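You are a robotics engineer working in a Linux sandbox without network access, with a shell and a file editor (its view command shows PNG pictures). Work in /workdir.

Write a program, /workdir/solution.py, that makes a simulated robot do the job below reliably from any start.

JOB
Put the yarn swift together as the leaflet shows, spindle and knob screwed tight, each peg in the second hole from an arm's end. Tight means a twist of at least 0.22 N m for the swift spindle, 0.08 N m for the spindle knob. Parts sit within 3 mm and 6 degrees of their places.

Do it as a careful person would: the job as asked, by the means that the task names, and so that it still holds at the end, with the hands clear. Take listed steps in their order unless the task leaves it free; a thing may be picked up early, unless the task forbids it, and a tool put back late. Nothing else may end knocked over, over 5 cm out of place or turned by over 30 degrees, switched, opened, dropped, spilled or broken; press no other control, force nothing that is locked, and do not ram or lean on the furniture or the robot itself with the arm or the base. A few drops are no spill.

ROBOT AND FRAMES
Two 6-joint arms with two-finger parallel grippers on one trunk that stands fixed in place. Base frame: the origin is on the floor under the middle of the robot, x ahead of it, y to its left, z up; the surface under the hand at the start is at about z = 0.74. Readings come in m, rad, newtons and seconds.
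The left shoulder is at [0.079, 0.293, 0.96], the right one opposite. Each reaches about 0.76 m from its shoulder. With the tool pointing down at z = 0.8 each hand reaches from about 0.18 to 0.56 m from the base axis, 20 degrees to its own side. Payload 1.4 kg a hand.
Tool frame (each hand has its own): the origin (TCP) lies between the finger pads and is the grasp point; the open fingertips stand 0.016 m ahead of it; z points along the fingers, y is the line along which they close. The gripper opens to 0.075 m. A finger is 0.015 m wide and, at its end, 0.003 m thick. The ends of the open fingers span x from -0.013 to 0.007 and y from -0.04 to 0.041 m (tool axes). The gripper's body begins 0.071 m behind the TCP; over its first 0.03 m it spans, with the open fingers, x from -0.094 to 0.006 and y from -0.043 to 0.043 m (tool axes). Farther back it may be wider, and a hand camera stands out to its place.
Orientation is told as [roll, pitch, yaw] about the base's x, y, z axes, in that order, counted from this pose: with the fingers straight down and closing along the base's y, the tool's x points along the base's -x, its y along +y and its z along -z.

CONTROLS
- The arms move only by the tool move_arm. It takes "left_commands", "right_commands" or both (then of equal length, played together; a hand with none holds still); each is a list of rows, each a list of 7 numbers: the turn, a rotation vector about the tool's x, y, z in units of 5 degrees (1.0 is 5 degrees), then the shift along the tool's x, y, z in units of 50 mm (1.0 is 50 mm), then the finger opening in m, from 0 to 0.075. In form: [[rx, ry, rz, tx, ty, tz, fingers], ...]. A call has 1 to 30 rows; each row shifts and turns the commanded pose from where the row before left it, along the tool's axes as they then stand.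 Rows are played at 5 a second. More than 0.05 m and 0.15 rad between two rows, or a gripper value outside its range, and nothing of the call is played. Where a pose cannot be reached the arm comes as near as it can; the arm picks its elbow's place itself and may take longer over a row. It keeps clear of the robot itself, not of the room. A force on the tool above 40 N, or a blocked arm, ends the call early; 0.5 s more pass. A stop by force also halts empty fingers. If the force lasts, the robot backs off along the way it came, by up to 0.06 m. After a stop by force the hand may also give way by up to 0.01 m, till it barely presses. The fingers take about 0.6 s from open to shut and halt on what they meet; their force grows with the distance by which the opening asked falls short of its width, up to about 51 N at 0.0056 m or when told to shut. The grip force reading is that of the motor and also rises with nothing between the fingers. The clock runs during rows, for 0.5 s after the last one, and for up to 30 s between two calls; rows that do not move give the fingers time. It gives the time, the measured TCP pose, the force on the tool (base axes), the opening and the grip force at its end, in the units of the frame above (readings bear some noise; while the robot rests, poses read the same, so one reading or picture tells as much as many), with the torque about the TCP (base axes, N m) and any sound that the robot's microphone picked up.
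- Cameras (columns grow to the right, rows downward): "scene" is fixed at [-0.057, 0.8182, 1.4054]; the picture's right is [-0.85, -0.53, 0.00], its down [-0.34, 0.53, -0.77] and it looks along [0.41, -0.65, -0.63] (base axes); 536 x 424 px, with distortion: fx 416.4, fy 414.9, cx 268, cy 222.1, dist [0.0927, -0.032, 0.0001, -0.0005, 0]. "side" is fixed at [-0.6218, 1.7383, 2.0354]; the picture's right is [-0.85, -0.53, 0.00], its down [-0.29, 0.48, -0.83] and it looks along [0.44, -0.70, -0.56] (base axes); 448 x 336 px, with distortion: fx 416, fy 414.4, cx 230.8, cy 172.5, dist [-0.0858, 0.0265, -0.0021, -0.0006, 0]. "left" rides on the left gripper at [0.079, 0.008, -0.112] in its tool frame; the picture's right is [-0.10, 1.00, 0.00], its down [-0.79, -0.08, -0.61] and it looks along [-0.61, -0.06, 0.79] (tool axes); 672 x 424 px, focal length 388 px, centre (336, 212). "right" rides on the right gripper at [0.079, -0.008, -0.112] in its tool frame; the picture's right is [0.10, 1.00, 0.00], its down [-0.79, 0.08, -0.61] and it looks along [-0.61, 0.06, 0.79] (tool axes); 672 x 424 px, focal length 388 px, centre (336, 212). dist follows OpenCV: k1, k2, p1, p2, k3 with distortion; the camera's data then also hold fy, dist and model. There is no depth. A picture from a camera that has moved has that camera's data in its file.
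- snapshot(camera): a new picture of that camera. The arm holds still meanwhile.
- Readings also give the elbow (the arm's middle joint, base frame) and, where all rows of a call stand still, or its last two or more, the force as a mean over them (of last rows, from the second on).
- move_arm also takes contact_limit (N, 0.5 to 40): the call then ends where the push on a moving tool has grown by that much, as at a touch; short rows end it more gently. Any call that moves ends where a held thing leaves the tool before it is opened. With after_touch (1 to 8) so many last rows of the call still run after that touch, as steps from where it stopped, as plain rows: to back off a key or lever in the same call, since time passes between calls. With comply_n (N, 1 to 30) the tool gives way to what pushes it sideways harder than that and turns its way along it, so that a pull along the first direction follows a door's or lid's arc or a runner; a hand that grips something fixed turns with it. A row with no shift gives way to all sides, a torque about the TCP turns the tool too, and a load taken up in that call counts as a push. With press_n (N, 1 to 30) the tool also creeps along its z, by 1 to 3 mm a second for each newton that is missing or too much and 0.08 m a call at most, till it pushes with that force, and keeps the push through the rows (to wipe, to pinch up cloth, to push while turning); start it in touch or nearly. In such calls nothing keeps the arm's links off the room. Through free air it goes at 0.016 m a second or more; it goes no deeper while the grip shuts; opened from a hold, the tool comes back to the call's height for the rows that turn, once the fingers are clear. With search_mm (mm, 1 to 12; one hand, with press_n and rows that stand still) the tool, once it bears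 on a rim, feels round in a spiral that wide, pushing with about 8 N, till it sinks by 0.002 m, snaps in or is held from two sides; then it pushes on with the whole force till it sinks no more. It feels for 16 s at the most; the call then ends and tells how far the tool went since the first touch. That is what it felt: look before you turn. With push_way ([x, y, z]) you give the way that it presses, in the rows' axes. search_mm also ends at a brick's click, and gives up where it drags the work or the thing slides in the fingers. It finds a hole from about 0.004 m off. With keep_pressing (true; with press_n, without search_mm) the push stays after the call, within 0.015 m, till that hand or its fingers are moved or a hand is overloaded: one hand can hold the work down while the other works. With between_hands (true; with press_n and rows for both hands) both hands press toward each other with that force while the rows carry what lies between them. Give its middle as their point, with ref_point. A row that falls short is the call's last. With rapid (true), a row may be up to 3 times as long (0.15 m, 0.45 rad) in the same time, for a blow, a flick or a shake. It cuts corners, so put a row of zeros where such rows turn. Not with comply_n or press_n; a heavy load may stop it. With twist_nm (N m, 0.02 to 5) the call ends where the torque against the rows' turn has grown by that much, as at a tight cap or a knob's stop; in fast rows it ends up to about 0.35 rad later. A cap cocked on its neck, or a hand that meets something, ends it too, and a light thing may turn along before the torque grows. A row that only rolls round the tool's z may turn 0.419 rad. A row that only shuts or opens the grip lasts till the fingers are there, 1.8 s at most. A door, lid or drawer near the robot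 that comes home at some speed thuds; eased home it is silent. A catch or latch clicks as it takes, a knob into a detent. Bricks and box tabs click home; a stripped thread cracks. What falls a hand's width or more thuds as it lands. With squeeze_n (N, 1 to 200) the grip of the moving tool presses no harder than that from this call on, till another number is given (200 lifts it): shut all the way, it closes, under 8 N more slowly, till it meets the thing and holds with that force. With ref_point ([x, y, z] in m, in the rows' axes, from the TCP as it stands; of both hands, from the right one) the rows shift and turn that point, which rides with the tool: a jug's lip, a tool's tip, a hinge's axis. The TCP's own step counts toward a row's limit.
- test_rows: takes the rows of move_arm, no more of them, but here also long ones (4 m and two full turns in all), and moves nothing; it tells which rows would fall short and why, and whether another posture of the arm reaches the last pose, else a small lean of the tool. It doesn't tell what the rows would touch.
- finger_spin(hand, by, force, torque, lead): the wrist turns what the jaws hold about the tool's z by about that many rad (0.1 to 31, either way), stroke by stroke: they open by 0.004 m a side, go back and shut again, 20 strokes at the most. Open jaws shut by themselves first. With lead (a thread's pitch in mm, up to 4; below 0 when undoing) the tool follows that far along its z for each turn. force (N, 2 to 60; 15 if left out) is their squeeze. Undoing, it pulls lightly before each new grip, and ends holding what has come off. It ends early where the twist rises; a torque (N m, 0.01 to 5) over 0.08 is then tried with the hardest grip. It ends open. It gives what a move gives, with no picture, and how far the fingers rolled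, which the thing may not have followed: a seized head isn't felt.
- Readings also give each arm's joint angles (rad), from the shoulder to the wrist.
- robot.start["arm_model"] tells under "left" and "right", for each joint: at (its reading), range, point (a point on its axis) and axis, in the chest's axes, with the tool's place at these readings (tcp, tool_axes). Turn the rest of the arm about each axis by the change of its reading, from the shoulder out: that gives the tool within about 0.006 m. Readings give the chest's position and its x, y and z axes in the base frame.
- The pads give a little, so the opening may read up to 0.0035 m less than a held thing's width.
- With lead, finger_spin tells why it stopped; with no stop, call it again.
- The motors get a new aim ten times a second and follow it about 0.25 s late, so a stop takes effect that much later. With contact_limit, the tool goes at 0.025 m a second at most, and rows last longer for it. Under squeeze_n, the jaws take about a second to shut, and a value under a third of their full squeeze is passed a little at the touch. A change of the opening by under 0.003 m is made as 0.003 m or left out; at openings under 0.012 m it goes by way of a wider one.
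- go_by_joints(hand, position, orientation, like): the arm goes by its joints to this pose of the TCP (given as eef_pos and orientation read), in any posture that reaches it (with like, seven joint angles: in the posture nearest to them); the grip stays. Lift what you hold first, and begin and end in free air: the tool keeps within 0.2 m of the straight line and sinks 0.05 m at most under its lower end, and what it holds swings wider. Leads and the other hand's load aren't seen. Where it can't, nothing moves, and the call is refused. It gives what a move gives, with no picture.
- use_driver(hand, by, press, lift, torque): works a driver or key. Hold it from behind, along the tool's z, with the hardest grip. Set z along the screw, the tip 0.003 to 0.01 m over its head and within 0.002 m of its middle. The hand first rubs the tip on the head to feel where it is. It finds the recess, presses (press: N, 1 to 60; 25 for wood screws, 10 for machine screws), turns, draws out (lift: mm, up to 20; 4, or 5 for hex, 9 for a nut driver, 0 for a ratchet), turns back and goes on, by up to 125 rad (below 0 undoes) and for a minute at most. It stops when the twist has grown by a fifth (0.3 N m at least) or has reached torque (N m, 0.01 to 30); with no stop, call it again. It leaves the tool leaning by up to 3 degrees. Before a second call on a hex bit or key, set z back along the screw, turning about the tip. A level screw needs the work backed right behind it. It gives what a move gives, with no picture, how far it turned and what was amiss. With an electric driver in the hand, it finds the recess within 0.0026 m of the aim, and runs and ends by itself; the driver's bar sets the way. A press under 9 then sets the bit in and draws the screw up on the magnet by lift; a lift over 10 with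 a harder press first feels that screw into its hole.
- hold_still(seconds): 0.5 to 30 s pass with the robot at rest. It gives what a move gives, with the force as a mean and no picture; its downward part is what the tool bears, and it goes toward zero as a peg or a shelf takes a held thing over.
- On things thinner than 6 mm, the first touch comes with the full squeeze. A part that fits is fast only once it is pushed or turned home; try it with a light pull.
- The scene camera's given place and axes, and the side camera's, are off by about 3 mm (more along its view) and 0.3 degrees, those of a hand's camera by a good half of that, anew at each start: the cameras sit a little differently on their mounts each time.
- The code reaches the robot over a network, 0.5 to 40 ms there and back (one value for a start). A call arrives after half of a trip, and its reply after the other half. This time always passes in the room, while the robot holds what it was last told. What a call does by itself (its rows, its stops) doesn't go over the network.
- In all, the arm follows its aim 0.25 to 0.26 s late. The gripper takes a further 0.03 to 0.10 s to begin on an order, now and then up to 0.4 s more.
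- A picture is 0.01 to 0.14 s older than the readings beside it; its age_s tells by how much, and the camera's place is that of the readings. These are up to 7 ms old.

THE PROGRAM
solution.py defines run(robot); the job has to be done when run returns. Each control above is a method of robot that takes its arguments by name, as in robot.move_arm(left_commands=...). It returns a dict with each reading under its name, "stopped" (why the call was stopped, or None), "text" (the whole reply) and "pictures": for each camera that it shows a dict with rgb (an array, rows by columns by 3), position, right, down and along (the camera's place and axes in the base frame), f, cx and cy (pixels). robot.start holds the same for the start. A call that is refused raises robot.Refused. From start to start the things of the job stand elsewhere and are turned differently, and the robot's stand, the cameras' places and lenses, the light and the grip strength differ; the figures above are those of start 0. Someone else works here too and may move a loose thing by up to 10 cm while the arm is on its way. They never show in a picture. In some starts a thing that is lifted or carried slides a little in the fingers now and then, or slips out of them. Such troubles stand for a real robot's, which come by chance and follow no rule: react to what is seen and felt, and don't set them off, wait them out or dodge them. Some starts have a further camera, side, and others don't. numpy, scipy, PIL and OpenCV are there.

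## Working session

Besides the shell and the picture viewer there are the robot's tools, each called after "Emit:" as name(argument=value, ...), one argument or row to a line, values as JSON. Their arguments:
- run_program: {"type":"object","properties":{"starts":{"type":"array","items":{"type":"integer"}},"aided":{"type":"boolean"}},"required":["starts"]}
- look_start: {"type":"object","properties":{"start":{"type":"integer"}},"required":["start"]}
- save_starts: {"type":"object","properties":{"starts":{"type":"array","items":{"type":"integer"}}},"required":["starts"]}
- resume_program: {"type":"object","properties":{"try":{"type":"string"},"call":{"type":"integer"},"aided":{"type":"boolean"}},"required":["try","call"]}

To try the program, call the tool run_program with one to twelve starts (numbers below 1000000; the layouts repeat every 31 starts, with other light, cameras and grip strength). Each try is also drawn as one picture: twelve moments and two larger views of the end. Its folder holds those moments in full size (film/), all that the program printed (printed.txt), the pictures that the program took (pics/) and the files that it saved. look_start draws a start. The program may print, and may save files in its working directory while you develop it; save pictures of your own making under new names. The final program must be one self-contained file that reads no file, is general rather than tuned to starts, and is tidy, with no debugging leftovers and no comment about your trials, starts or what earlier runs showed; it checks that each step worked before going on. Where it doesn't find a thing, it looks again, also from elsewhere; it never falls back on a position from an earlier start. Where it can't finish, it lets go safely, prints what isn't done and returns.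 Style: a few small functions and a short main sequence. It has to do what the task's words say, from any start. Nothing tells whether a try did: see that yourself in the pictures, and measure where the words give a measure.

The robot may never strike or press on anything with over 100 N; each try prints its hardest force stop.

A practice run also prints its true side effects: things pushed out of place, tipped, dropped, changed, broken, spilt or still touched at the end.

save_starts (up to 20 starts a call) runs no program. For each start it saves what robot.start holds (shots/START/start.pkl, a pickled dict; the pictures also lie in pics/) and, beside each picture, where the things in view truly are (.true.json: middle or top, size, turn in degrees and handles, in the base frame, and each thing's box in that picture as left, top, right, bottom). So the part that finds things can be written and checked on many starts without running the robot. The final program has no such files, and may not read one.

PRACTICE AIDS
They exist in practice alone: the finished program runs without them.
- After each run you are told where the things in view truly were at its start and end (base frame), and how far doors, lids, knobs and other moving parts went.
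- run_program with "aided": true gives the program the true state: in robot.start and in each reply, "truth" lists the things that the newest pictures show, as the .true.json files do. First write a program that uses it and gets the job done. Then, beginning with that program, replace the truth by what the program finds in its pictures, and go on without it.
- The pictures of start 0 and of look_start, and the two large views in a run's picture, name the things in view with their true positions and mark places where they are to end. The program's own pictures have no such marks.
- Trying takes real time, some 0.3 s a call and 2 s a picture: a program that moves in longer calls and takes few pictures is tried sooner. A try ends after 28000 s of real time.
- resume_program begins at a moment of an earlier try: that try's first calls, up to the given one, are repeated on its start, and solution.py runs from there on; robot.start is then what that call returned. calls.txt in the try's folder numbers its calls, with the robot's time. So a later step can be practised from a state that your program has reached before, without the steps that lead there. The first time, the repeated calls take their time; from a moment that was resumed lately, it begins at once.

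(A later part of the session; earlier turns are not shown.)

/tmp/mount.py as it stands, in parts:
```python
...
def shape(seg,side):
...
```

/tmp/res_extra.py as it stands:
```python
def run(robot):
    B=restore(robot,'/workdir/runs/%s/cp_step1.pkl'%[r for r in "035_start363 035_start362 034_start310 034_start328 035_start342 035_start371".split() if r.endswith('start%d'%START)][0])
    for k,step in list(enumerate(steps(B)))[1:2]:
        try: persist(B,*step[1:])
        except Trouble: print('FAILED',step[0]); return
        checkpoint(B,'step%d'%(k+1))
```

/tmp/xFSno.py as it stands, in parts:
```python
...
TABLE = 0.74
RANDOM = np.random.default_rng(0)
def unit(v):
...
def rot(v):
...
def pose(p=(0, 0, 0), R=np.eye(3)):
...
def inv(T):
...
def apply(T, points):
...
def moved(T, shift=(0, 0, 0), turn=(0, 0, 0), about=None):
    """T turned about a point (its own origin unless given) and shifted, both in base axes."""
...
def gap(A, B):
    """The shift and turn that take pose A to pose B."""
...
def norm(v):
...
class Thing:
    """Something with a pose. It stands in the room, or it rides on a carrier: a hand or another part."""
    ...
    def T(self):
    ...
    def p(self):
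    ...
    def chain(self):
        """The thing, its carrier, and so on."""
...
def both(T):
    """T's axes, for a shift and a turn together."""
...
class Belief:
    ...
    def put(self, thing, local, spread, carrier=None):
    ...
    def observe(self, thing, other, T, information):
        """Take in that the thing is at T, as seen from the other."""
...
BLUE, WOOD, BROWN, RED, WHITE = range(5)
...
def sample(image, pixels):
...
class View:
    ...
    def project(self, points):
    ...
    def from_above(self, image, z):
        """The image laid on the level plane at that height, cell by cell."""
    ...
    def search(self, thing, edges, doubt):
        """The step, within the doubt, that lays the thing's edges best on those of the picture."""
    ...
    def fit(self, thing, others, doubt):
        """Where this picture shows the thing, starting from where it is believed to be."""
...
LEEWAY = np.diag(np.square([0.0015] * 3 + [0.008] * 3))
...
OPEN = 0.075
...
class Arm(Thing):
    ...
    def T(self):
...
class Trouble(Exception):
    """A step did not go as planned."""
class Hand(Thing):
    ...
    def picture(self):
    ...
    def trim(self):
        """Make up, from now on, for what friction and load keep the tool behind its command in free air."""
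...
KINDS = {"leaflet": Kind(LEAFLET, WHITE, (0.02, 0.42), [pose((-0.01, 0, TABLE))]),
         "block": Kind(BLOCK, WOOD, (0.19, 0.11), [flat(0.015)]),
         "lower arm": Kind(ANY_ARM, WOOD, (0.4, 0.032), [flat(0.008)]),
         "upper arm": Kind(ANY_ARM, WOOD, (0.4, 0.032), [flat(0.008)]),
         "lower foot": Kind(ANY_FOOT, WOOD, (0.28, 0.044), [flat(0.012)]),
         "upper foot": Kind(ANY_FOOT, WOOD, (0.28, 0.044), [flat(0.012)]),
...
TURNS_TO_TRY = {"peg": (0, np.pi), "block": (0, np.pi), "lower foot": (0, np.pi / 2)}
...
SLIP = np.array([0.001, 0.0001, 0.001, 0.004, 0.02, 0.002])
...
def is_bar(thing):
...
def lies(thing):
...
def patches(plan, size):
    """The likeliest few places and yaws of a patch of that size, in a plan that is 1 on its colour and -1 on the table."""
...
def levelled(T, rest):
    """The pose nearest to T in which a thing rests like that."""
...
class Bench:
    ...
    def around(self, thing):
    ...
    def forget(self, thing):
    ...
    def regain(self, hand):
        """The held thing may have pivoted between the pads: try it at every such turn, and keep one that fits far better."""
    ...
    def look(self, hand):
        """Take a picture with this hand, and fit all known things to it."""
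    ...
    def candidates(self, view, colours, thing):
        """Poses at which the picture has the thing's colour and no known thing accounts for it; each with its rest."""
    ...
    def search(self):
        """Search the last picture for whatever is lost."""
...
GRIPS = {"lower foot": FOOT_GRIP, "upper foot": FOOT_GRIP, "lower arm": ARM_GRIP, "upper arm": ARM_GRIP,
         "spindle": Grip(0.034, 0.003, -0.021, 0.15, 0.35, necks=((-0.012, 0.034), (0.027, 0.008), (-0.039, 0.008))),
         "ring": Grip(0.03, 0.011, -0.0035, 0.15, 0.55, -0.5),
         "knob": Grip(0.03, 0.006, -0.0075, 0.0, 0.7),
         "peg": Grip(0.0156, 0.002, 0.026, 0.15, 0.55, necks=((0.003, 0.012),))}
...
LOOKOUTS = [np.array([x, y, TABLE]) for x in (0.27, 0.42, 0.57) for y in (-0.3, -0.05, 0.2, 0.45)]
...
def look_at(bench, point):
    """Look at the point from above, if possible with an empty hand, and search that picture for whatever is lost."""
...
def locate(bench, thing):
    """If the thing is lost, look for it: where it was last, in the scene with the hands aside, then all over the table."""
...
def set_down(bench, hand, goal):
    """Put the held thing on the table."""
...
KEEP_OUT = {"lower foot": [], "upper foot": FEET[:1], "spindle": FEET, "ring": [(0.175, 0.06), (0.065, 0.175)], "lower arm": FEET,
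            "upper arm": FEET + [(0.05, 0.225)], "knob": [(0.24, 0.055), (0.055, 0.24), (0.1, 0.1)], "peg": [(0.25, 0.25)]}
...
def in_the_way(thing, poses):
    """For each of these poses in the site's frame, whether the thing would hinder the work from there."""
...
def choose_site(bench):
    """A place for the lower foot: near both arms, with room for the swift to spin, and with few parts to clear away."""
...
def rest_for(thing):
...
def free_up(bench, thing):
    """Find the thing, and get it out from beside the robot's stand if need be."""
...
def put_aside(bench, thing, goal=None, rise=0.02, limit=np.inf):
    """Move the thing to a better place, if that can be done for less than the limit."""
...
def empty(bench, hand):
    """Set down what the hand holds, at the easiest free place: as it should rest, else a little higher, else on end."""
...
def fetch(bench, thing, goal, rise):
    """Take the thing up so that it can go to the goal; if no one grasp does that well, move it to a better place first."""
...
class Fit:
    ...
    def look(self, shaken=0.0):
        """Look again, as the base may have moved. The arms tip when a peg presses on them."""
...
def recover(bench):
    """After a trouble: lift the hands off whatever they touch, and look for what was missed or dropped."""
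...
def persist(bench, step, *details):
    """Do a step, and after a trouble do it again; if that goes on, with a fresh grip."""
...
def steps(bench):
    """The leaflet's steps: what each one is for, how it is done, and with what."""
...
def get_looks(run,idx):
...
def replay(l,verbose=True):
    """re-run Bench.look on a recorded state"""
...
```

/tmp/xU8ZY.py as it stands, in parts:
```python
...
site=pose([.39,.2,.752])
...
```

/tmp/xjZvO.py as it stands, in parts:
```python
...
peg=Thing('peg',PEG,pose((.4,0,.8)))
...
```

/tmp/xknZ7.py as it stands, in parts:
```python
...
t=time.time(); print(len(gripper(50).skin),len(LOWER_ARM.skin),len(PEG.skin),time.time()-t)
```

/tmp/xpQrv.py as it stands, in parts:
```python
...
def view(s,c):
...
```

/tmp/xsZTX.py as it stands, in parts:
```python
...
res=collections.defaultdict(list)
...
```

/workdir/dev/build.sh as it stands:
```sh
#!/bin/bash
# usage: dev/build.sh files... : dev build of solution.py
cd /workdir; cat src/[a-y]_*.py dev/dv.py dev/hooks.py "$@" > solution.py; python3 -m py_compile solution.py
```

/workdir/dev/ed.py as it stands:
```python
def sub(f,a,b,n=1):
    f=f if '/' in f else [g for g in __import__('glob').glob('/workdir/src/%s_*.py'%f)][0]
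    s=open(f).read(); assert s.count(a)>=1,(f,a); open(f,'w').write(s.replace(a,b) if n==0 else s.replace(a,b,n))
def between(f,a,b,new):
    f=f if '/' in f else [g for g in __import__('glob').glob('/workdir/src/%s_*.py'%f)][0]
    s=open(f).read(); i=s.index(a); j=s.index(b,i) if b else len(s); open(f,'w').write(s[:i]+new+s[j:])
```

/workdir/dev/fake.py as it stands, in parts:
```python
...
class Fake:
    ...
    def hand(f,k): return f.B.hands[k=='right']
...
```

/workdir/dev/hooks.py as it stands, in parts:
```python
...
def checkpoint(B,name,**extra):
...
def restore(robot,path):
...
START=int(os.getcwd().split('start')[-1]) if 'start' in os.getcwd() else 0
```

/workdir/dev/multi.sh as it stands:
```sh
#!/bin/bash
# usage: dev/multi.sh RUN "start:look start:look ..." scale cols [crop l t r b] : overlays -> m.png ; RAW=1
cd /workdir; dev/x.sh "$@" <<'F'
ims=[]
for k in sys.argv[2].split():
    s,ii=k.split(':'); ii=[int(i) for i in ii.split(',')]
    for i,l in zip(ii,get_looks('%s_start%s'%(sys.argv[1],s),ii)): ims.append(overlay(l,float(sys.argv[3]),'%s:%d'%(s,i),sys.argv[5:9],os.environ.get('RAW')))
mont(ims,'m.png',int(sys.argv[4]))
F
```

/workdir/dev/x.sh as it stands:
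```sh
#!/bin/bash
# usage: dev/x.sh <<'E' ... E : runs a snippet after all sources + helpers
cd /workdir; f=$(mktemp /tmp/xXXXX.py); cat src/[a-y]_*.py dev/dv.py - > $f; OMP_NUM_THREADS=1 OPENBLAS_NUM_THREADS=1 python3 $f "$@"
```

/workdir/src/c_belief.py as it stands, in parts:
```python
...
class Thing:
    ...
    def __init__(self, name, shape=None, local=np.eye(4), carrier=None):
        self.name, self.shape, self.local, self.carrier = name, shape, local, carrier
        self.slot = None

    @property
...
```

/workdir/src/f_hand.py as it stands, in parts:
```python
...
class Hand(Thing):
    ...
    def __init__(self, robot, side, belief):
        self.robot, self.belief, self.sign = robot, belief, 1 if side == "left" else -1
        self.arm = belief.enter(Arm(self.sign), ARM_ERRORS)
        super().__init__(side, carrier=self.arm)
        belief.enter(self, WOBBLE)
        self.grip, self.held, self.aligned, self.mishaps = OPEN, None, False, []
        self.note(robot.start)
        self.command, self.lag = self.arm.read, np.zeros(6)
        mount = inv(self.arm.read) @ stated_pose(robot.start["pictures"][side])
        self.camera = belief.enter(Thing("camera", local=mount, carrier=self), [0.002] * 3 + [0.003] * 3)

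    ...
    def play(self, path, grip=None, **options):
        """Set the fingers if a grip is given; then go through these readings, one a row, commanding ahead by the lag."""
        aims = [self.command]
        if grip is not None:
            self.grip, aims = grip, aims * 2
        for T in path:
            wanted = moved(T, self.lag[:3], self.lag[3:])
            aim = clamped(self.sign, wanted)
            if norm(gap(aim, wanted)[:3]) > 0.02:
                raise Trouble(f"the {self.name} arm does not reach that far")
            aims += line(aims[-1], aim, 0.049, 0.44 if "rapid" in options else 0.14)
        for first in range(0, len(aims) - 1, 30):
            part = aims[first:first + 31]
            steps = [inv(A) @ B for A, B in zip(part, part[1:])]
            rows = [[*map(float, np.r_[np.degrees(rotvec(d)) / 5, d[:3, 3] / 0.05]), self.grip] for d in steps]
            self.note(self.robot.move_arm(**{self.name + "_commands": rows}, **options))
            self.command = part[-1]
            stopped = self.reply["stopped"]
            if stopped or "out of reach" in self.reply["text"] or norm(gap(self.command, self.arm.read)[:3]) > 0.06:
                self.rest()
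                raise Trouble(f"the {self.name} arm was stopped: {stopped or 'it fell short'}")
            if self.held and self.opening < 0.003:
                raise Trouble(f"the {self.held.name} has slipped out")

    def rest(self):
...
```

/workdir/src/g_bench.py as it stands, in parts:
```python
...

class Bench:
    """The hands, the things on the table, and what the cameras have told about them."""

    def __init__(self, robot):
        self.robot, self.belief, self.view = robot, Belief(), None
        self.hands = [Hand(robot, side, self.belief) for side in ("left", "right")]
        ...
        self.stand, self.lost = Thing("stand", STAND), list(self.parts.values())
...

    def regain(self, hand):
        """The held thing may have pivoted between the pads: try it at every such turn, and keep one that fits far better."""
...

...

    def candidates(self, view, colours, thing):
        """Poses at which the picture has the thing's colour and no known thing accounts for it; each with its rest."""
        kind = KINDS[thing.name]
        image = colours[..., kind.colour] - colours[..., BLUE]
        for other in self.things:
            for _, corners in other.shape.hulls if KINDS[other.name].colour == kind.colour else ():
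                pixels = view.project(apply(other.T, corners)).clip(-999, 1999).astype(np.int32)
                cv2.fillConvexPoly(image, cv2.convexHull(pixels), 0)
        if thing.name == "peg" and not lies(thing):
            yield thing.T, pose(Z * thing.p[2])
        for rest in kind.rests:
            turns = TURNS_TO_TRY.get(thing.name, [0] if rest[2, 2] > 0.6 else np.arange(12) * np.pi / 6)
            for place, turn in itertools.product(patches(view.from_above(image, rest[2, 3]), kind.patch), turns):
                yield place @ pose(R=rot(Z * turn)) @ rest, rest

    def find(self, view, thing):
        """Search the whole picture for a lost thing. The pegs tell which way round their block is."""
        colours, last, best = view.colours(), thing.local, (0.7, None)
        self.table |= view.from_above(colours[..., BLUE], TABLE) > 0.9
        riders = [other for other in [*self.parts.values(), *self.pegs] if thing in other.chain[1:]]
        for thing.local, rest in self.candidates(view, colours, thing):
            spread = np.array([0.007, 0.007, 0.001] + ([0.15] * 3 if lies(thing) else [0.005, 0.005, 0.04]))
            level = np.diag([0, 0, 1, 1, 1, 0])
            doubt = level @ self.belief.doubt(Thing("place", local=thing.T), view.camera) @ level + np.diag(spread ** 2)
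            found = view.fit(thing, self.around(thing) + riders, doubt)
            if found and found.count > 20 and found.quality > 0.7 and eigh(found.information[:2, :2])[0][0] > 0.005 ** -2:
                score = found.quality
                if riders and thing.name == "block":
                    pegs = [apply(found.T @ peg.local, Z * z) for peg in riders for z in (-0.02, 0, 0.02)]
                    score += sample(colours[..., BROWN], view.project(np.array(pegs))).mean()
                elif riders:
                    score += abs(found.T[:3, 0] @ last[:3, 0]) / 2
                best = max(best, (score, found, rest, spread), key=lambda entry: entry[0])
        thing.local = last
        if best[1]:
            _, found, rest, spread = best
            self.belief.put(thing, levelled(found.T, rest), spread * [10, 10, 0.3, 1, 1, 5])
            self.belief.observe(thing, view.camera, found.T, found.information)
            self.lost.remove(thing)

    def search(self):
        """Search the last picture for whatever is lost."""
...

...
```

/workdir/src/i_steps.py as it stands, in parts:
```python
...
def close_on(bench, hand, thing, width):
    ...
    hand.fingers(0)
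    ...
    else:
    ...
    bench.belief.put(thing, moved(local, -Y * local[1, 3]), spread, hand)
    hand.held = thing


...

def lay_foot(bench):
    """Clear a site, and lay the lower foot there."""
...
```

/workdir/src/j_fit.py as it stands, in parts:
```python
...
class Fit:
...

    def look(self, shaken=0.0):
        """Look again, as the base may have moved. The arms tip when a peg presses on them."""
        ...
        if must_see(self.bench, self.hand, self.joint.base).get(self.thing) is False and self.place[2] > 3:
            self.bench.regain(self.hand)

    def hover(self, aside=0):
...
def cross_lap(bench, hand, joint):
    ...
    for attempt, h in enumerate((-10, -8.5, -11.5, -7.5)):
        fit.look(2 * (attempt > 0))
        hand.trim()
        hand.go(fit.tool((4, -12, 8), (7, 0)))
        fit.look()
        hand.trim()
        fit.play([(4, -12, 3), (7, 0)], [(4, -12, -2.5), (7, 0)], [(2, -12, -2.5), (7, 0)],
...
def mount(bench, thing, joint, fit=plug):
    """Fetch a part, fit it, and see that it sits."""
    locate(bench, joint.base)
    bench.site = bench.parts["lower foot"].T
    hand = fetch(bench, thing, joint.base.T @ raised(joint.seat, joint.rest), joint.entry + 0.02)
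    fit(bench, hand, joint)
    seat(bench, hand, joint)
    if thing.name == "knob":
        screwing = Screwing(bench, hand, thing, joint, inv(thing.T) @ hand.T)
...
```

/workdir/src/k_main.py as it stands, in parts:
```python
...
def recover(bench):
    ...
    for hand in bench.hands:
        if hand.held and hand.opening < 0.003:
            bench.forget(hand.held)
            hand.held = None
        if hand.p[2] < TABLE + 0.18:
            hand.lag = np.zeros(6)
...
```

```bash
cd /workdir && PYTHONPATH=dev python3 - <<'E'
from ed import *
sub('g','''class Bench:''','''def propped(T, shape, eye):
    """Poses in which a bar that looks as if it lay flat at T may lie partly on something else."""
    ends = apply(T, np.outer((-1, 1), X) * shape.radius)
    for rises, roll in (((5, 5), 0.2), ((5, 5), -0.2), ((0, 28), 0), ((28, 0), 0), ((0, 55), 0), ((55, 0), 0), ((20, 20), 0)):
        a, b = ends + (eye - ends) * np.array(rises)[:, None] / 1000 / (eye - ends)[:, 2:]
        along, across = unit(b - a), unit(np.cross(Z, b - a))
        yield pose((a + b) / 2, rot(along * roll) @ np.column_stack([along, across, np.cross(along, across)]))


class Bench:''')
between('g','    def candidates','    def search(self)','''    def candidates(self, view, colours, thing):
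        """Poses at which the picture has the thing's colour and no known thing accounts for it; each with its rest, if any."""
        kind = KINDS[thing.name]
        image = colours[..., kind.colour] - colours[..., BLUE]
        for other in self.things:
            for _, corners in other.shape.hulls if KINDS[other.name].colour == kind.colour else ():
                pixels = view.project(apply(other.T, corners)).clip(-999, 1999).astype(np.int32)
                cv2.fillConvexPoly(image, cv2.convexHull(pixels), 0)
        if thing.name == "peg" and not lies(thing):
            yield thing.T, pose(Z * thing.p[2])
        for rest in kind.rests:
            turns = TURNS_TO_TRY.get(thing.name, [0] if rest[2, 2] > 0.6 else np.arange(12) * np.pi / 6)
            for place, turn in itertools.product(patches(view.from_above(image, rest[2, 3]), kind.patch), turns):
                yield place @ pose(R=rot(Z * turn)) @ rest, rest
                if thing.dropped and is_bar(thing) and not turn and view.camera is not self.scene:
                    yield from ((T, None) for T in propped(place @ rest, thing.shape, view.camera.p))

    def find(self, view, thing):
        """Search the whole picture for a lost thing. The pegs tell which way round their block is."""
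        colours, last, best = view.colours(), thing.local, (0.7, None)
        self.table |= view.from_above(colours[..., BLUE], TABLE) > 0.9
        riders = [other for other in [*self.parts.values(), *self.pegs] if thing in other.chain[1:]]
        for thing.local, rest in self.candidates(view, colours, thing):
            spread = np.diag([0.007, 0.007, 0.001] + ([0.15] * 3 if lies(thing) else [0.005, 0.005, 0.04]))
            if rest is None:
                spread = np.diag([0.01, 0.007, 0.005, 0.1, 0.04, 0.04]) @ both(thing.T).T
            level = np.diag([0, 0, 1, 1, 1, 0])
            doubt = level @ self.belief.doubt(Thing("place", local=thing.T), view.camera) @ level + spread.T @ spread
            found = view.fit(thing, self.around(thing) + riders, doubt)
            if found and found.count > 20 and found.quality > 0.7 and eigh(found.information[:2, :2])[0][0] > 0.005 ** -2:
                score = found.quality - 0.1 * (rest is None)
                if riders and thing.name == "block":
                    pegs = [apply(found.T @ peg.local, Z * z) for peg in riders for z in (-0.02, 0, 0.02)]
                    score += sample(colours[..., BROWN], view.project(np.array(pegs))).mean()
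                elif riders:
                    score += abs(found.T[:3, 0] @ last[:3, 0]) / 2
                P('      cand', thing.name, rest is None, round(found.quality, 2), found.count, found.T[:3, 3].round(3).tolist(), np.degrees(found.T[2, :2]).round(1))  #D
                best = max(best, (score, found, rest, spread), key=lambda entry: entry[0])
        thing.local = last
        if best[1]:
            _, found, rest, spread = best
            self.belief.put(thing, found.T if rest is None else levelled(found.T, rest), spread * [10, 10, 0.3, 1, 1, 5])
            self.belief.observe(thing, view.camera, found.T, found.information)
            self.lost.remove(thing)

''')
sub('c','        self.slot = None\n','        self.slot, self.dropped = None, False\n')
E
dev/x.sh <<'E'
P=print
Thing.dropped=True
for run,idx in (('037_start363',[3,5,6,7,8,10,12,13,19,20,22,32]),('035_start367',[20,21,22,23,24,34])):
  for i,l in zip(idx,get_looks(run,idx)):
    B,h=replay(l); t=B.parts['upper foot']; t.dropped=True; B.forget(t); B.look(h); t0=time.time()
    print(run,i,[(u['centre'],u['yaw'],u['tilt']) for u in l['truth'] if u['name']=='upper swift foot'])
    B.find(B.view,t); print('   ->',t in B.lost or (t.p.round(3).tolist(),np.degrees(t.T[2,:2]).round(1)),'%.1fs'%(time.time()-t0))
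E
```

```text
037_start363 3 [([0.468, 0.369, 0.768], 165.0, 7)]
      cand upper foot False 0.73 196 [0.457, 0.376, 0.752] [-0.  0.]
      cand upper foot True 0.93 209 [0.458, 0.37, 0.763] [-6.1  0.2]
      cand upper foot True 0.9 217 [0.456, 0.369, 0.765] [-6.2 -1.2]
      cand upper foot True 0.9 219 [0.456, 0.369, 0.767] [-6.7 -1.3]
      cand upper foot True 0.89 217 [0.454, 0.368, 0.769] [-7.  -1.8]
      cand upper foot True 0.9 218 [0.453, 0.369, 0.768] [-6.2 -1.4]
   -> ([0.458, 0.37, 0.763], array([-6.1,  0.2])) 4.7s
037_start363 5 [([0.468, 0.369, 0.768], 165.0, 7)]
      cand upper foot True 0.85 157 [0.459, 0.37, 0.762] [-4.7 12. ]
      cand upper foot True 1.0 142 [0.458, 0.368, 0.761] [-5.5 -4.4]
      cand upper foot True 1.0 155 [0.456, 0.368, 0.766] [-6.3 -1.7]
      cand upper foot True 1.0 157 [0.454, 0.368, 0.77] [-6.9 -2.4]
      cand upper foot True 1.0 156 [0.455, 0.368, 0.767] [-6.2 -1.5]
   -> ([0.458, 0.368, 0.761], array([-5.5, -4.4])) 4.8s
037_start363 6 [([0.468, 0.369, 0.768], 165.0, 7)]
      cand upper foot True 0.81 161 [0.459, 0.37, 0.762] [-5.  12.5]
      cand upper foot True 1.0 149 [0.459, 0.368, 0.762] [-5.6 -4.1]
      cand upper foot True 1.0 161 [0.456, 0.369, 0.766] [-6.3 -1.6]
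      cand upper foot True 1.0 162 [0.454, 0.368, 0.769] [-6.9 -2.6]
      cand upper foot True 1.0 162 [0.456, 0.369, 0.767] [-6.2 -1.4]
   -> ([0.459, 0.368, 0.762], array([-5.6, -4.1])) 6.5s
037_start363 7 [([0.468, 0.369, 0.768], 165.0, 7)]
      cand upper foot True 0.76 140 [0.458, 0.367, 0.764] [-6.1 -1.5]
      cand upper foot True 0.81 144 [0.456, 0.367, 0.766] [-6.4 -2. ]
      cand upper foot True 0.93 146 [0.454, 0.368, 0.769] [-6.6 -3.5]
      cand upper foot True 0.83 145 [0.455, 0.368, 0.767] [-6.2 -2.3]
   -> ([0.454, 0.368, 0.769], array([-6.6, -3.5])) 5.6s
037_start363 8 [([0.468, 0.369, 0.768], 165.0, 7)]
      cand upper foot False 0.72 86 [0.455, 0.369, 0.752] [-0.1 -0. ]
      cand upper foot True 0.95 86 [0.452, 0.37, 0.758] [-1.5  0.3]
      cand upper foot True 0.79 84 [0.455, 0.367, 0.756] [ -2.4 -14.2]
      cand upper foot True 1.0 85 [0.457, 0.368, 0.766] [-7.3 -1.7]
      cand upper foot True 0.94 85 [0.463, 0.367, 0.773] [-12.   -1.2]
      cand upper foot True 1.0 85 [0.452, 0.369, 0.764] [-4.2 -0.9]
   -> ([0.457, 0.368, 0.766], array([-7.3, -1.7])) 2.0s
037_start363 10 [([0.468, 0.369, 0.768], 165.0, 7)]
      cand upper foot True 0.72 232 [0.459, 0.369, 0.763] [-6.   0.8]
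      cand upper foot True 0.74 238 [0.457, 0.369, 0.765] [-6.3 -0.5]
      cand upper foot True 0.77 239 [0.456, 0.368, 0.767] [-6.5 -0.9]
      cand upper foot True 0.94 239 [0.454, 0.368, 0.769] [-6.7 -1.4]
      cand upper foot True 0.93 237 [0.455, 0.368, 0.768] [-6.3 -1. ]
   -> ([0.454, 0.368, 0.769], array([-6.7, -1.4])) 5.6s
037_start363 12 [([0.468, 0.369, 0.768], 165.0, 7)]
      cand upper foot True 0.82 148 [0.456, 0.368, 0.767] [-6.4 -1.8]
      cand upper foot True 0.97 147 [0.453, 0.369, 0.77] [-6.6 -3.3]
      cand upper foot True 0.85 145 [0.454, 0.369, 0.768] [-6.2 -2.3]
   -> ([0.453, 0.369, 0.77], array([-6.6, -3.3])) 5.2s
037_start363 13 [([0.468, 0.369, 0.768], 165.0, 7)]
      cand upper foot False 0.7 87 [0.455, 0.369, 0.752] [-0. -0.]
      cand upper foot True 0.87 86 [0.452, 0.37, 0.758] [-1.3  0.7]
      cand upper foot True 0.79 85 [0.455, 0.367, 0.756] [ -2.2 -14.1]
      cand upper foot True 1.0 86 [0.457, 0.368, 0.766] [-7.2 -1.6]
      cand upper foot True 0.97 86 [0.462, 0.367, 0.773] [-11.7  -1.3]
      cand upper foot True 1.0 87 [0.452, 0.37, 0.765] [-4.2 -1.3]
   -> ([0.457, 0.368, 0.766], array([-7.2, -1.6])) 1.8s
037_start363 19 [([0.468, 0.369, 0.768], 165.0, 7)]
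      cand upper foot True 0.98 188 [0.458, 0.37, 0.763] [-5.8 -0.3]
      cand upper foot True 1.0 189 [0.457, 0.37, 0.764] [-6.1 -1. ]
      cand upper foot True 1.0 189 [0.455, 0.369, 0.767] [-6.6 -1.5]
      cand upper foot True 0.99 190 [0.453, 0.368, 0.771] [-7.2 -2.1]
      cand upper foot True 1.0 189 [0.455, 0.369, 0.768] [-6.5 -1.6]
   -> ([0.457, 0.37, 0.764], array([-6.1, -1. ])) 4.7s
037_start363 20 [([0.468, 0.369, 0.768], 165.0, 7)]
      cand upper foot True 0.97 113 [0.455, 0.368, 0.766] [-7.  -0.2]
      cand upper foot True 0.97 85 [0.45, 0.37, 0.772] [-7.9 -3.7]
      cand upper foot True 0.81 114 [0.458, 0.369, 0.774] [-1.9 -0. ]
   -> ([0.455, 0.368, 0.766], array([-7. , -0.2])) 1.3s
037_start363 22 [([0.468, 0.369, 0.768], 165.0, 7)]
      cand upper foot True 0.95 173 [0.453, 0.368, 0.77] [-7.5 -1.3]
      cand upper foot True 0.91 176 [0.448, 0.367, 0.775] [-9.3 -0.5]
      cand upper foot True 0.73 175 [0.455, 0.368, 0.769] [-5.8 -2. ]
   -> ([0.453, 0.368, 0.77], array([-7.5, -1.3])) 4.3s
037_start363 32 [([0.468, 0.369, 0.768], 165.0, 7)]
      cand upper foot False 0.93 32 [0.474, 0.359, 0.753] [-0. -0.]
      cand upper foot True 0.85 32 [0.467, 0.362, 0.761] [-1.6 -7.9]
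      cand upper foot True 1.0 30 [0.452, 0.367, 0.768] [-6.9  0.6]
      cand upper foot True 1.0 31 [0.44, 0.372, 0.779] [-8.9 -0.9]
      cand upper foot True 0.92 32 [0.455, 0.367, 0.777] [-2.   0.2]
   -> ([0.475, 0.359, 0.752], array([-0.,  0.])) 1.1s
035_start367 20 [([0.412, 0.483, 0.757], -174.0, 18)]
      cand upper foot True 0.96 236 [0.411, 0.475, 0.757] [ -0.1 -16.7]
   -> ([0.411, 0.475, 0.757], array([ -0.1, -16.7])) 3.4s
035_start367 21 [([0.412, 0.483, 0.757], -174.0, 18)]
      cand upper foot True 0.94 212 [0.412, 0.474, 0.756] [  0.1 -16.9]
      cand upper foot True 0.92 148 [0.409, 0.474, 0.761] [  0.2 -12.4]
      cand upper foot True 0.95 214 [0.411, 0.474, 0.758] [ -0.  -16.4]
   -> ([0.411, 0.474, 0.758], array([ -0. , -16.4])) 3.5s
035_start367 22 [([0.412, 0.483, 0.757], -174.0, 18)]
      cand upper foot True 0.94 171 [0.411, 0.475, 0.758] [ -0.1 -16. ]
      cand upper foot True 0.74 130 [0.399, 0.475, 0.769] [ 3.  -2.7]
      cand upper foot True 0.95 141 [0.403, 0.475, 0.764] [-2.8 -6.9]
   -> ([0.403, 0.475, 0.764], array([-2.8, -6.9])) 3.8s
035_start367 23 [([0.412, 0.483, 0.757], -174.0, 18)]
      cand upper foot True 0.99 120 [0.413, 0.475, 0.756] [ -0.  -15.8]
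      cand upper foot True 1.0 120 [0.417, 0.474, 0.764] [ -5.4 -15.4]
   -> ([0.417, 0.474, 0.764], array([ -5.4, -15.4])) 1.7s
035_start367 24 [([0.412, 0.483, 0.757], -174.0, 18)]
   -> True 1.7s
035_start367 34 [([0.412, 0.483, 0.757], -174.0, 18)]
      cand upper foot True 0.95 203 [0.413, 0.476, 0.756] [  0.1 -17.2]
   -> ([0.413, 0.476, 0.756], array([  0.1, -17.2])) 4.4s
```

```bash
cd /workdir && grep -n 'look 2[2-7] \|look 8[5-9] \|g 0.006\|TROUB' runs/035_start346/log.txt | cut -c1-170 | head -20; dev/multi.sh 035 "346:24,25,26,27,87,88" 0.8 3
```

```text
96: look 22 left Lfoot block(1,0,-0|0.1) Ufoot(1,1,-0|0.1) peg peg spindle peg peg.
101: look 23 left block spindle(0,0,0|2.7) peg Ufoot(0,-1,-1|0.2) peg peg.
104: look 24 left block spindle(0,-0,-0|0.6) Ufoot peg peg
108:   #73 133.1s l 4r  [0.4502, 0.0304, 0.8244] F [1.9, -0.7, -0.1] M [-0.02, -0.01, 0.02] g 0.0068 60 stopped in row 4 (left hand): the held thing left the tool; the co
109:   #74 133.8s l go_by_joints {'position': [0.4502, 0.0304, 0.8244], 'orientation': [0.026, -0.15, -0.843], 'like': [0.623, 0.935, 0.0, 1.066, 0.988, 1.564, -0.218]} [
110:TROUBLE mount the left arm was stopped: stopped in row 4 (left hand): the held thing left the tool; the commanded pose is now the measured one
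112:   #75 135.2s l 4r  [0.4485, 0.033, 0.8584] F [0.8, -0.2, -0.5] M [-0.01, -0.06, 0.01] g 0.0068 60 
114:   #76 139.8s l 18r  [0.4358, 0.1677, 0.8232] F [0.4, -1.9, 0.3] M [-0.12, 0.05, -0.03] g 0.0068 60 
115: look 25 left Ufoot! Lfoot! spindle! block(1,1,-1|0.1) Ufoot! Lfoot! spindle!
116:TROUBLE mount the upper foot is not where it was
118:   #78 143.3s l 4r  [0.4338, 0.1673, 0.8595] F [-0.5, -0.3, -0.8] M [-0.01, 0.0, 0.0] g 0.0068 60 
119:   #79 145.5s l 6r  [0.353, 0.1391, 0.9186] F [1.4, -0.1, 0.2] M [0.01, 0.0, 0.0] g 0.0068 60 
120: look 26 left Ufoot! Lfoot! block(-1,-1,0|0.1) spindle! Ufoot(5,18,2|2.1) Lfoot! spindle!
122:   #81 148.9s l 6r  [0.4421, 0.1966, 0.8338] F [-1.1, 0.0, 4.3] M [0.0, 0.0, -0.02] g 0.0068 60 
123: look 27 left Ufoot(0,2,-1|0.3) Lfoot spindle! spindle!
125:   #83 151.4s l 2r  [0.4427, 0.1985, 0.8322] F [-1.3, 0.1, 13.9] M [0.11, 0.11, -0.02] g 0.0068 60 
128:   #85 154.7s l 8r  [0.4416, 0.1996, 0.8315] F [-2.2, -0.6, 19.8] M [0.07, 0.12, -0.01] g 0.0068 60 
133:   #87 158.7s l 9r  [0.4222, 0.1988, 0.8331] F [0.5, -1.3, 10.7] M [0.08, 0.02, 0.03] g 0.0068 60 
137:   #89 161.6s l 8r  [0.4171, 0.1881, 0.8329] F [0.0, 1.0, 11.0] M [0.12, 0.05, 0.05] g 0.0068 60 
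141:   #91 164.4s l 8r  [0.4179, 0.1863, 0.8333] F [-0.1, 0.4, 9.7] M [0.12, 0.1, 0.0] g 0.0068 60 
```

View /workdir/m.png

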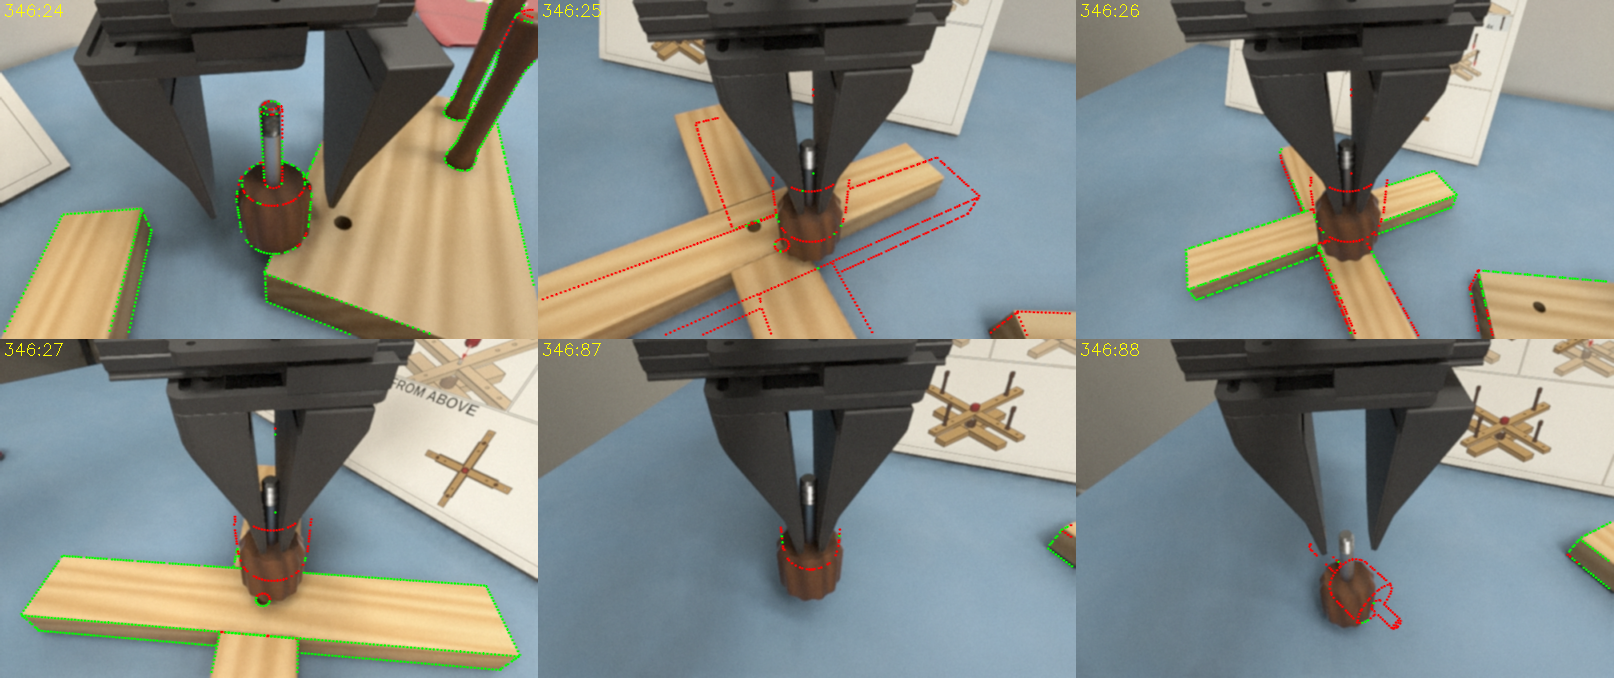

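```bash
cd /workdir && PYTHONPATH=dev python3 - <<'E'
from ed import *
sub('c','        self.slot, self.dropped = None, False\n','        self.slot = None\n')
sub('g','''        kind = KINDS[thing.name]
        image = colours''','''        kind, fallen = KINDS[thing.name], is_bar(thing) and thing.p[2] and view.camera is not self.scene
        image = colours''')
sub('g','''        if thing.name == "peg" and not lies(thing):
            yield thing.T''','''        if thing.name in ("peg", "spindle") and thing.p[2] and not lies(thing):
            yield thing.T''')
sub('g','if thing.dropped and is_bar(thing) and not turn and view.camera is not self.scene:','if fallen and not turn:')
sub('g','''                score = found.quality - 0.1 * (rest is None)
''','''                score, lowest = found.quality, apply(found.T, thing.shape.skin)[:, 2].min()
                if rest is None:
                    score -= 0.08 + 15 * min(abs(lowest - TABLE), 0.006)
''')
between('g','    def regain','    def look(','''    def regain(self, hand, trials):
        """The held thing may have moved between the pads: try it at these poses there, and keep one that fits far better."""
        thing, start, fits = hand.held, hand.held.local, []
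        doubt = LEEWAY + both(hand.T) @ np.diag((2 * SLIP) ** 2) @ both(hand.T).T
        for thing.local in [*trials, start]:
            fits.append(self.view.fit(thing, self.around(thing), doubt))
        best = max([found for found in fits if found and found.count > 70], key=lambda found: found.quality, default=None)
        P('>> regain', thing.name, fits[-1] and round(fits[-1].quality, 2), best and (round(best.quality, 2), best.count, gap(thing.T, best.T).round(3).tolist()))  #D
        if best and best.quality > max(fits[-1].quality + 0.35 if fits[-1] else 0, 0.65):
            self.belief.put(thing, inv(hand.T) @ best.T, SLIP, hand)

''')
sub('j','''            self.bench.regain(self.hand)
''','''            self.bench.regain(self.hand, [moved(self.thing.local, turn=Y * 0.05 * k, about=0.005 * Z) for k in range(-9, 10)])
''')
sub('f','''            if self.held and self.opening < 0.003:
                raise Trouble(f"the {self.held.name} has slipped out")
''','''            if self.slipped:
                raise Trouble(f"the {self.held.name} has slipped")

    @property
    def slipped(self):
        return self.held and abs(self.opening - self.width) > 0.003
''')
sub('f','self.grip, self.held, self.aligned, self.mishaps = OPEN, None, False, []','self.grip, self.held, self.width, self.aligned, self.mishaps = OPEN, None, 0, False, []')
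sub('i','    hand.held = thing\n','    hand.held, hand.width = thing, hand.opening\n')
sub('k','''        if hand.held and hand.opening < 0.003:
            bench.forget(hand.held)
            hand.held = None
''','''        if hand.slipped and hand.opening < 0.003:
            bench.forget(hand.held)
            hand.held = None
        elif hand.slipped:
            hand.width, bench.view = hand.opening, hand.picture()
            bench.regain(hand, [hand.held.local @ pose(Z * slide) for slide in np.arange(-0.044, 0.045, 0.004)])
''')
E
dev/x.sh <<'E'
P=print
for run,idx in (('035_start346',[25,26,27,87]),):
  for i,l in zip(idx,get_looks(run,idx)):
    B,h=replay(l); B.view=h.picture(); t0=time.time()
    B.regain(h,[h.held.local @ pose(Z * slide) for slide in np.arange(-0.044, 0.045, 0.004)]); print(time.time()-t0, h.held.p, [u['centre'] for u in l['truth'] if 'swift spindle' in u['name']], (inv(h.T)@h.held.T)[:3,3]*1000)
for run,idx in (('034_start324',[157,160,165,170,181]),('035_start371',[164,166,168,170])):
  for i,l in zip(idx,get_looks(run,idx)):
    B,h=replay(l); B.view=h.picture()
    if h.held: B.regain(h,[moved(h.held.local, turn=Y * 0.05 * k, about=0.005 * Z) for k in range(-9, 10)])
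E
```

```text
>> regain spindle 0.06 (np.float64(0.76), 77, [0.005, 0.001, -0.028, 0.007, -0.014, 0.001])
1.096383810043335 [0.44 0.17 0.8 ] [[0.442, 0.169, 0.797]] [-1.73  0.15 24.76]
>> regain spindle -0.06 (np.float64(0.8), 74, [0.006, 0.003, -0.028, 0.009, -0.015, -0.0])
0.9133865833282471 [0.36 0.14 0.89] [[0.36, 0.146, 0.893]] [-1.94  0.17 24.87]
>> regain spindle 0.0 (np.float64(0.87), 76, [0.003, 0.004, -0.028, -0.01, 0.007, -0.0])
0.9273457527160645 [0.45 0.2  0.81] [[0.447, 0.203, 0.809]] [-1.75  0.11 24.17]
>> regain spindle -0.17 None
0.5181162357330322 [0.43 0.48 0.8 ] [[0.417, 0.473, 0.804]] [-22.24  -2.45  27.48]
>> regain peg 0.18 (np.float64(0.77), 100, [-0.007, -0.0, 0.001, -0.016, 0.176, -0.025])
>> regain peg 0.26 (np.float64(0.55), 88, [-0.007, -0.0, 0.001, -0.006, 0.151, -0.017])
>> regain peg 0.13 (np.float64(0.61), 98, [-0.007, -0.0, 0.002, -0.011, 0.158, -0.012])
>> regain peg 0.17 (np.float64(0.6), 91, [-0.007, -0.001, 0.004, -0.021, 0.215, -0.015])
>> regain peg 0.18 (np.float64(0.94), 110, [0.008, -0.005, 0.001, -0.112, -0.161, -0.0])
>> regain peg 0.36 None
>> regain peg 0.37 None
>> regain peg 0.27 None
>> regain peg 0.31 None
```

```bash
cd /workdir && PYTHONPATH=dev python3 - <<'E'
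from ed import *
sub('g','def regain(self, hand, trials):','def regain(self, hand, trials, edges):')
sub('g','if found and found.count > 70]','if found and found.count > edges]')
sub('j','''            self.bench.regain(self.hand, [moved(self.thing.local, turn=Y * 0.05 * k, about=0.005 * Z) for k in range(-9, 10)])
''','''            pivots = [moved(self.thing.local, turn=Y * turn, about=0.005 * Z) for turn in np.linspace(-0.45, 0.45, 19)]
            self.bench.regain(self.hand, pivots, 70)
''')
sub('k','for slide in np.arange(-0.044, 0.045, 0.004)])','for slide in np.linspace(-0.044, 0.044, 23)], 40)')
between('i','def lay_foot',None,'''def askew(thing):
    return is_bar(thing) and thing.p[2] > rest_for(thing)[2, 3] + 0.0035


def lay_foot(bench):
    """Clear a site, and lay the lower foot there."""
    foot = bench.parts["lower foot"]
    for hand in bench.hands:
        empty(bench, hand)
    for thing in bench.parts.values():
        locate(bench, thing)
    bench.site = choose_site(bench)
    for thing in sorted(bench.parts.values(), key=lambda thing: (not askew(thing), thing.shape.radius)):
        if thing.name in KEEP_OUT and (askew(thing) or in_the_way(thing, inv(bench.site)[None] @ thing.T)[0]):
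            free_up(bench, thing)
            if not put_aside(bench, thing):
                look_at(bench, LOOKOUTS[RANDOM.integers(len(LOOKOUTS))])
                raise Trouble(f"the {thing.name} can't be cleared away")
    if norm(gap(foot.T, bench.site)) > 0.01:
        set_down(bench, fetch(bench, foot, bench.site, 0.02), bench.site)
    locate(bench, foot)
    if off_site(bench, 0.015):
        raise Trouble("the lower foot is not at its site")


def off_site(bench, margin):
    """Whether either end of the lower foot is that far from where it should be."""
    foot = bench.parts["lower foot"]
    return norm(foot.p - bench.site[:3, 3]) + foot.shape.radius * abs(foot.T[:3, 0] @ bench.site[:3, 1]) / 2 > margin
''')
sub('i','"""Whether either end of the lower foot is that far from where it should be."""','"""Whether the lower foot is shifted or turned from its site by about that much."""')
sub('i','if off_site(bench, 0.015):','if off_site(bench, 0.02):')
sub('j','''    locate(bench, joint.base)
    bench.site = bench.parts["lower foot"].T
    hand = fetch''','''    locate(bench, joint.base)
    if thing.name != "upper foot":
        bench.site = bench.parts["lower foot"].T
    elif off_site(bench, 0.03):
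        lay_foot(bench)
    hand = fetch''')
sub('j','''        fit.look(2 * (attempt > 0))
        hand.trim()
''','''        fit.look(2 * (attempt > 0))
        if off_site(bench, 0.03):
            break
        hand.trim()
''')
E
dev/res.sh "037_start363" trouble_ 1 2; grep checkpoint runs/037_start363/log.txt | head -3;  grep checkpoint runs/035_start367/log.txt | head -5; grep checkpoint runs/035_start346/log.txt | head -5
```

```text
037_start363
== checkpoint trouble_57 call 57 t 96
== checkpoint trouble_62 call 62 t 104
== checkpoint trouble_76 call 76 t 127
== checkpoint survey call 14 t 62
== checkpoint step1 call 45 t 99
== checkpoint trouble_57 call 57 t 113
== checkpoint trouble_111 call 111 t 218
== checkpoint trouble_150 call 150 t 289
== checkpoint survey call 13 t 43
== checkpoint step1 call 45 t 96
== checkpoint step2 call 64 t 122
== checkpoint trouble_74 call 74 t 134
== checkpoint trouble_77 call 77 t 140
```

```bash
cd /workdir && cat > dev/res.sh <<'E'
#!/bin/bash
# usage: dev/res.sh "RUN_startS:cp:first:last ..." [extra.py]: dev build that goes on from that checkpoint with steps first..last-1; prints the call numbers
cd /workdir; cat > /tmp/res_extra.py <<X
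def run(robot):
    r,cp,a,b=[r.split(':') for r in "$1".split() if 'start%d:'%START in r][0]
    B=restore(robot,'/workdir/runs/%s/cp_%s.pkl'%(r,cp))
    for h in B.hands:
        if not hasattr(h,'width'): h.width=GRIPS[h.held.name].width if h.held else 0
    if 'trouble' in cp: recover(B)
    for k,step in list(enumerate(steps(B)))[int(a):int(b)]:
        try: persist(B,*step[1:])
        except Trouble: print('FAILED',step[0]); return
        checkpoint(B,'step%d'%(k+1))
X
dev/build.sh /tmp/res_extra.py $2; for r in $1; do IFS=: read a b c <<< "$r"; echo $a $(grep "checkpoint $b " runs/$a/log.txt); done
E
dev/res.sh "037_start363:trouble_57:1:2 035_start367:trouble_57:1:2 035_start346:trouble_74:2:4"
```

```text
037_start363 == checkpoint trouble_57 call 57 t 96
035_start367 == checkpoint trouble_57 call 57 t 113
035_start346 == checkpoint trouble_74 call 74 t 134
```

Emit:
resume_program(
  try="037_start363",
  call=57,
  aided=true,
)

```text
start 363: the program ran to its end; ended at 125 s after 23 calls; force stops 0; side effects: none; picture: runs/038_start363/film.png
truly, at the start (base frame, m): lower swift foot middle [0.489, 0.273, 0.752], turned -1.0 degrees; upper swift foot middle [0.508, 0.505, 0.752], turned 144.0 degrees; bearing ring middle [0.235, 0.166, 0.745], turned -32.0 degrees; swift arm middle [0.297, 0.531, 0.748], turned -94.0 degrees; swift arm middle [0.329, 0.031, 0.748], turned -81.0 degrees; yarn peg middle [0.456, -0.015, 0.805], turned -76.0 degrees; yarn peg middle [0.51, -0.002, 0.805], turned -76.0 degrees; yarn peg middle [0.469, -0.068, 0.805], turned -76.0 degrees; yarn peg middle [0.523, -0.055, 0.805], turned -76.0 degrees; swift spindle middle [0.543, 0.159, 0.757], turned 152.0 degrees; spindle knob middle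 [0.477, 0.186, 0.751], turned -76.0 degrees; red t-shirt middle [0.445, -0.57, 0.742], its own corners (two of the hem, then the upper outer ends) [[0.227, -0.437, 0.742], [0.254, -0.737, 0.743], [0.566, -0.79, 0.743], [0.525, -0.331, 0.743]], the middle of its top edge [0.624, -0.554, 0.742], 100% lying open; peg block middle [0.48, 0.006, 0.755], turned -76.0 degrees
truly, at the end (base frame, m): lower swift foot middle [0.392, 0.269, 0.752], turned -90.0 degrees; upper swift foot middle [0.392, 0.269, 0.752], turned -180.0 degrees; bearing ring middle [0.235, 0.166, 0.745], turned -32.0 degrees; swift arm middle [0.297, 0.531, 0.748], turned -94.0 degrees; swift arm middle [0.329, 0.031, 0.748], turned -81.0 degrees; yarn peg middle [0.456, -0.015, 0.805], turned -76.0 degrees; yarn peg middle [0.51, -0.002, 0.805], turned -76.0 degrees; yarn peg middle [0.469, -0.068, 0.805], turned -76.0 degrees; yarn peg middle [0.523, -0.055, 0.805], turned -76.0 degrees; swift spindle middle [0.543, 0.159, 0.757], turned 152.0 degrees; spindle knob middle [0.499, 0.41, 0.752], turned -123.0 degrees; peg block middle [0.48, 0.006, 0.755], turned -76.0 degrees; leaflet middle [0.77, 0.346, 0.873], turned -90.0 degrees; red t-shirt middle [0.445, -0.57, 0.742], its own corners (two of the hem, then the upper outer ends) [[0.227, -0.437, 0.742], [0.254, -0.737, 0.743], [0.566, -0.79, 0.743], [0.525, -0.331, 0.743]], the middle of its top edge [0.624, -0.554, 0.742], 100% lying open
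```

Emit:
resume_program(
  try="035_start367",
  call=57,
  aided=true,
)

```text
start 367: the program ran to its end; ended at 189 s after 53 calls; force stops 0; side effects: none; picture: runs/039_start367/film.png
truly, at the start (base frame, m): lower swift foot middle [0.456, 0.285, 0.752], turned 24.0 degrees; upper swift foot middle [0.413, 0.61, 0.752], turned -120.0 degrees; bearing ring middle [0.416, 0.433, 0.745], turned 80.0 degrees; swift arm middle [0.237, 0.549, 0.748], turned -79.0 degrees; swift arm middle [0.253, 0.017, 0.748], turned -87.0 degrees; yarn peg middle [0.378, 0.016, 0.805], turned -75.0 degrees; yarn peg middle [0.432, 0.03, 0.805], turned -75.0 degrees; yarn peg middle [0.392, -0.037, 0.805], turned -75.0 degrees; yarn peg middle [0.446, -0.023, 0.805], turned -75.0 degrees; swift spindle middle [0.443, 0.148, 0.757], turned 164.0 degrees; spindle knob middle [0.528, 0.114, 0.751], turned 81.0 degrees; red t-shirt middle [0.395, -0.569, 0.742], its own corners (two of the hem, then the upper outer ends) [[0.178, -0.437, 0.742], [0.204, -0.737, 0.743], [0.516, -0.79, 0.743], [0.476, -0.331, 0.743]], the middle of its top edge [0.574, -0.554, 0.742], 100% lying open; peg block middle [0.401, 0.038, 0.755], turned -75.0 degrees; leaflet middle [0.717, 0.263, 0.873], turned -92.0 degrees
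truly, at the end (base frame, m): lower swift foot middle [0.412, 0.336, 0.752], turned 14.0 degrees; upper swift foot middle [0.412, 0.336, 0.752], turned 104.0 degrees; bearing ring middle [0.443, 0.463, 0.745], turned 87.0 degrees; swift arm middle [0.235, 0.548, 0.748], turned -80.0 degrees; swift arm middle [0.253, 0.017, 0.748], turned -87.0 degrees; yarn peg middle [0.378, 0.016, 0.805], turned -75.0 degrees; yarn peg middle [0.432, 0.03, 0.805], turned -75.0 degrees; yarn peg middle [0.392, -0.037, 0.805], turned -75.0 degrees; yarn peg middle [0.446, -0.023, 0.805], turned -75.0 degrees; swift spindle middle [0.443, 0.148, 0.757], turned 164.0 degrees; spindle knob middle [0.528, 0.114, 0.751], turned 81.0 degrees; peg block middle [0.401, 0.038, 0.755], turned -75.0 degrees; leaflet middle [0.717, 0.263, 0.873], turned -92.0 degrees; red t-shirt middle [0.395, -0.569, 0.742], its own corners (two of the hem, then the upper outer ends) [[0.178, -0.437, 0.742], [0.204, -0.737, 0.743], [0.516, -0.79, 0.743], [0.476, -0.331, 0.743]], the middle of its top edge [0.574, -0.554, 0.742], 100% lying open
the feet do not go into each other; trying again
the upper foot has slipped; trying again
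```

Emit:
resume_program(
  try="035_start346",
  call=74,
  aided=true,
)

```text
start 346: the program ran to its end; ended at 284 s after 116 calls; force stops 0; side effects: none; picture: runs/040_start346/film.png
truly, at the start (base frame, m): lower swift foot middle [0.519, 0.373, 0.752], turned -69.0 degrees; upper swift foot middle [0.396, 0.479, 0.752], turned -94.0 degrees; bearing ring middle [0.313, 0.179, 0.745], turned -167.0 degrees; swift arm middle [0.242, 0.496, 0.748], turned 71.0 degrees; swift arm middle [0.244, 0.031, 0.748], turned -94.0 degrees; yarn peg middle [0.392, -0.071, 0.805], turned -72.0 degrees; yarn peg middle [0.445, -0.054, 0.805], turned -72.0 degrees; yarn peg middle [0.409, -0.124, 0.805], turned -72.0 degrees; yarn peg middle [0.462, -0.107, 0.805], turned -72.0 degrees; swift spindle middle [0.45, 0.035, 0.795], turned -176.0 degrees; spindle knob middle [0.432, 0.096, 0.751], turned 49.0 degrees; red t-shirt middle [0.395, -0.569, 0.742], its own corners (two of the hem, then the upper outer ends) [[0.178, -0.437, 0.742], [0.204, -0.737, 0.743], [0.516, -0.79, 0.743], [0.476, -0.331, 0.743]], the middle of its top edge [0.574, -0.554, 0.742], 100% lying open; peg block middle [0.414, -0.049, 0.755], turned -72.0 degrees; leaflet middle [0.709, 0.284, 0.873], turned -90.0 degrees
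truly, at the end (base frame, m): lower swift foot middle [0.436, 0.193, 0.752], turned 43.0 degrees; upper swift foot middle [0.436, 0.193, 0.752], turned 134.0 degrees; bearing ring middle [0.313, 0.179, 0.745], turned -167.0 degrees; swift arm middle [0.242, 0.496, 0.748], turned 71.0 degrees; swift arm middle [0.244, 0.031, 0.748], turned -94.0 degrees; yarn peg middle [0.392, -0.072, 0.805], turned -72.0 degrees; yarn peg middle [0.445, -0.054, 0.805], turned -72.0 degrees; yarn peg middle [0.409, -0.124, 0.805], turned -72.0 degrees; yarn peg middle [0.462, -0.107, 0.805], turned -72.0 degrees; swift spindle middle [0.436, 0.193, 0.789], turned -103.0 degrees; spindle knob middle [0.32, 0.532, 0.752], turned -17.0 degrees; peg block middle [0.414, -0.049, 0.755], turned -72.0 degrees; leaflet middle [0.709, 0.284, 0.873], turned -90.0 degrees; red t-shirt middle [0.395, -0.569, 0.742], its own corners (two of the hem, then the upper outer ends) [[0.178, -0.437, 0.742], [0.204, -0.737, 0.743], [0.516, -0.79, 0.743], [0.476, -0.331, 0.743]], the middle of its top edge [0.574, -0.554, 0.742], 100% lying open
```

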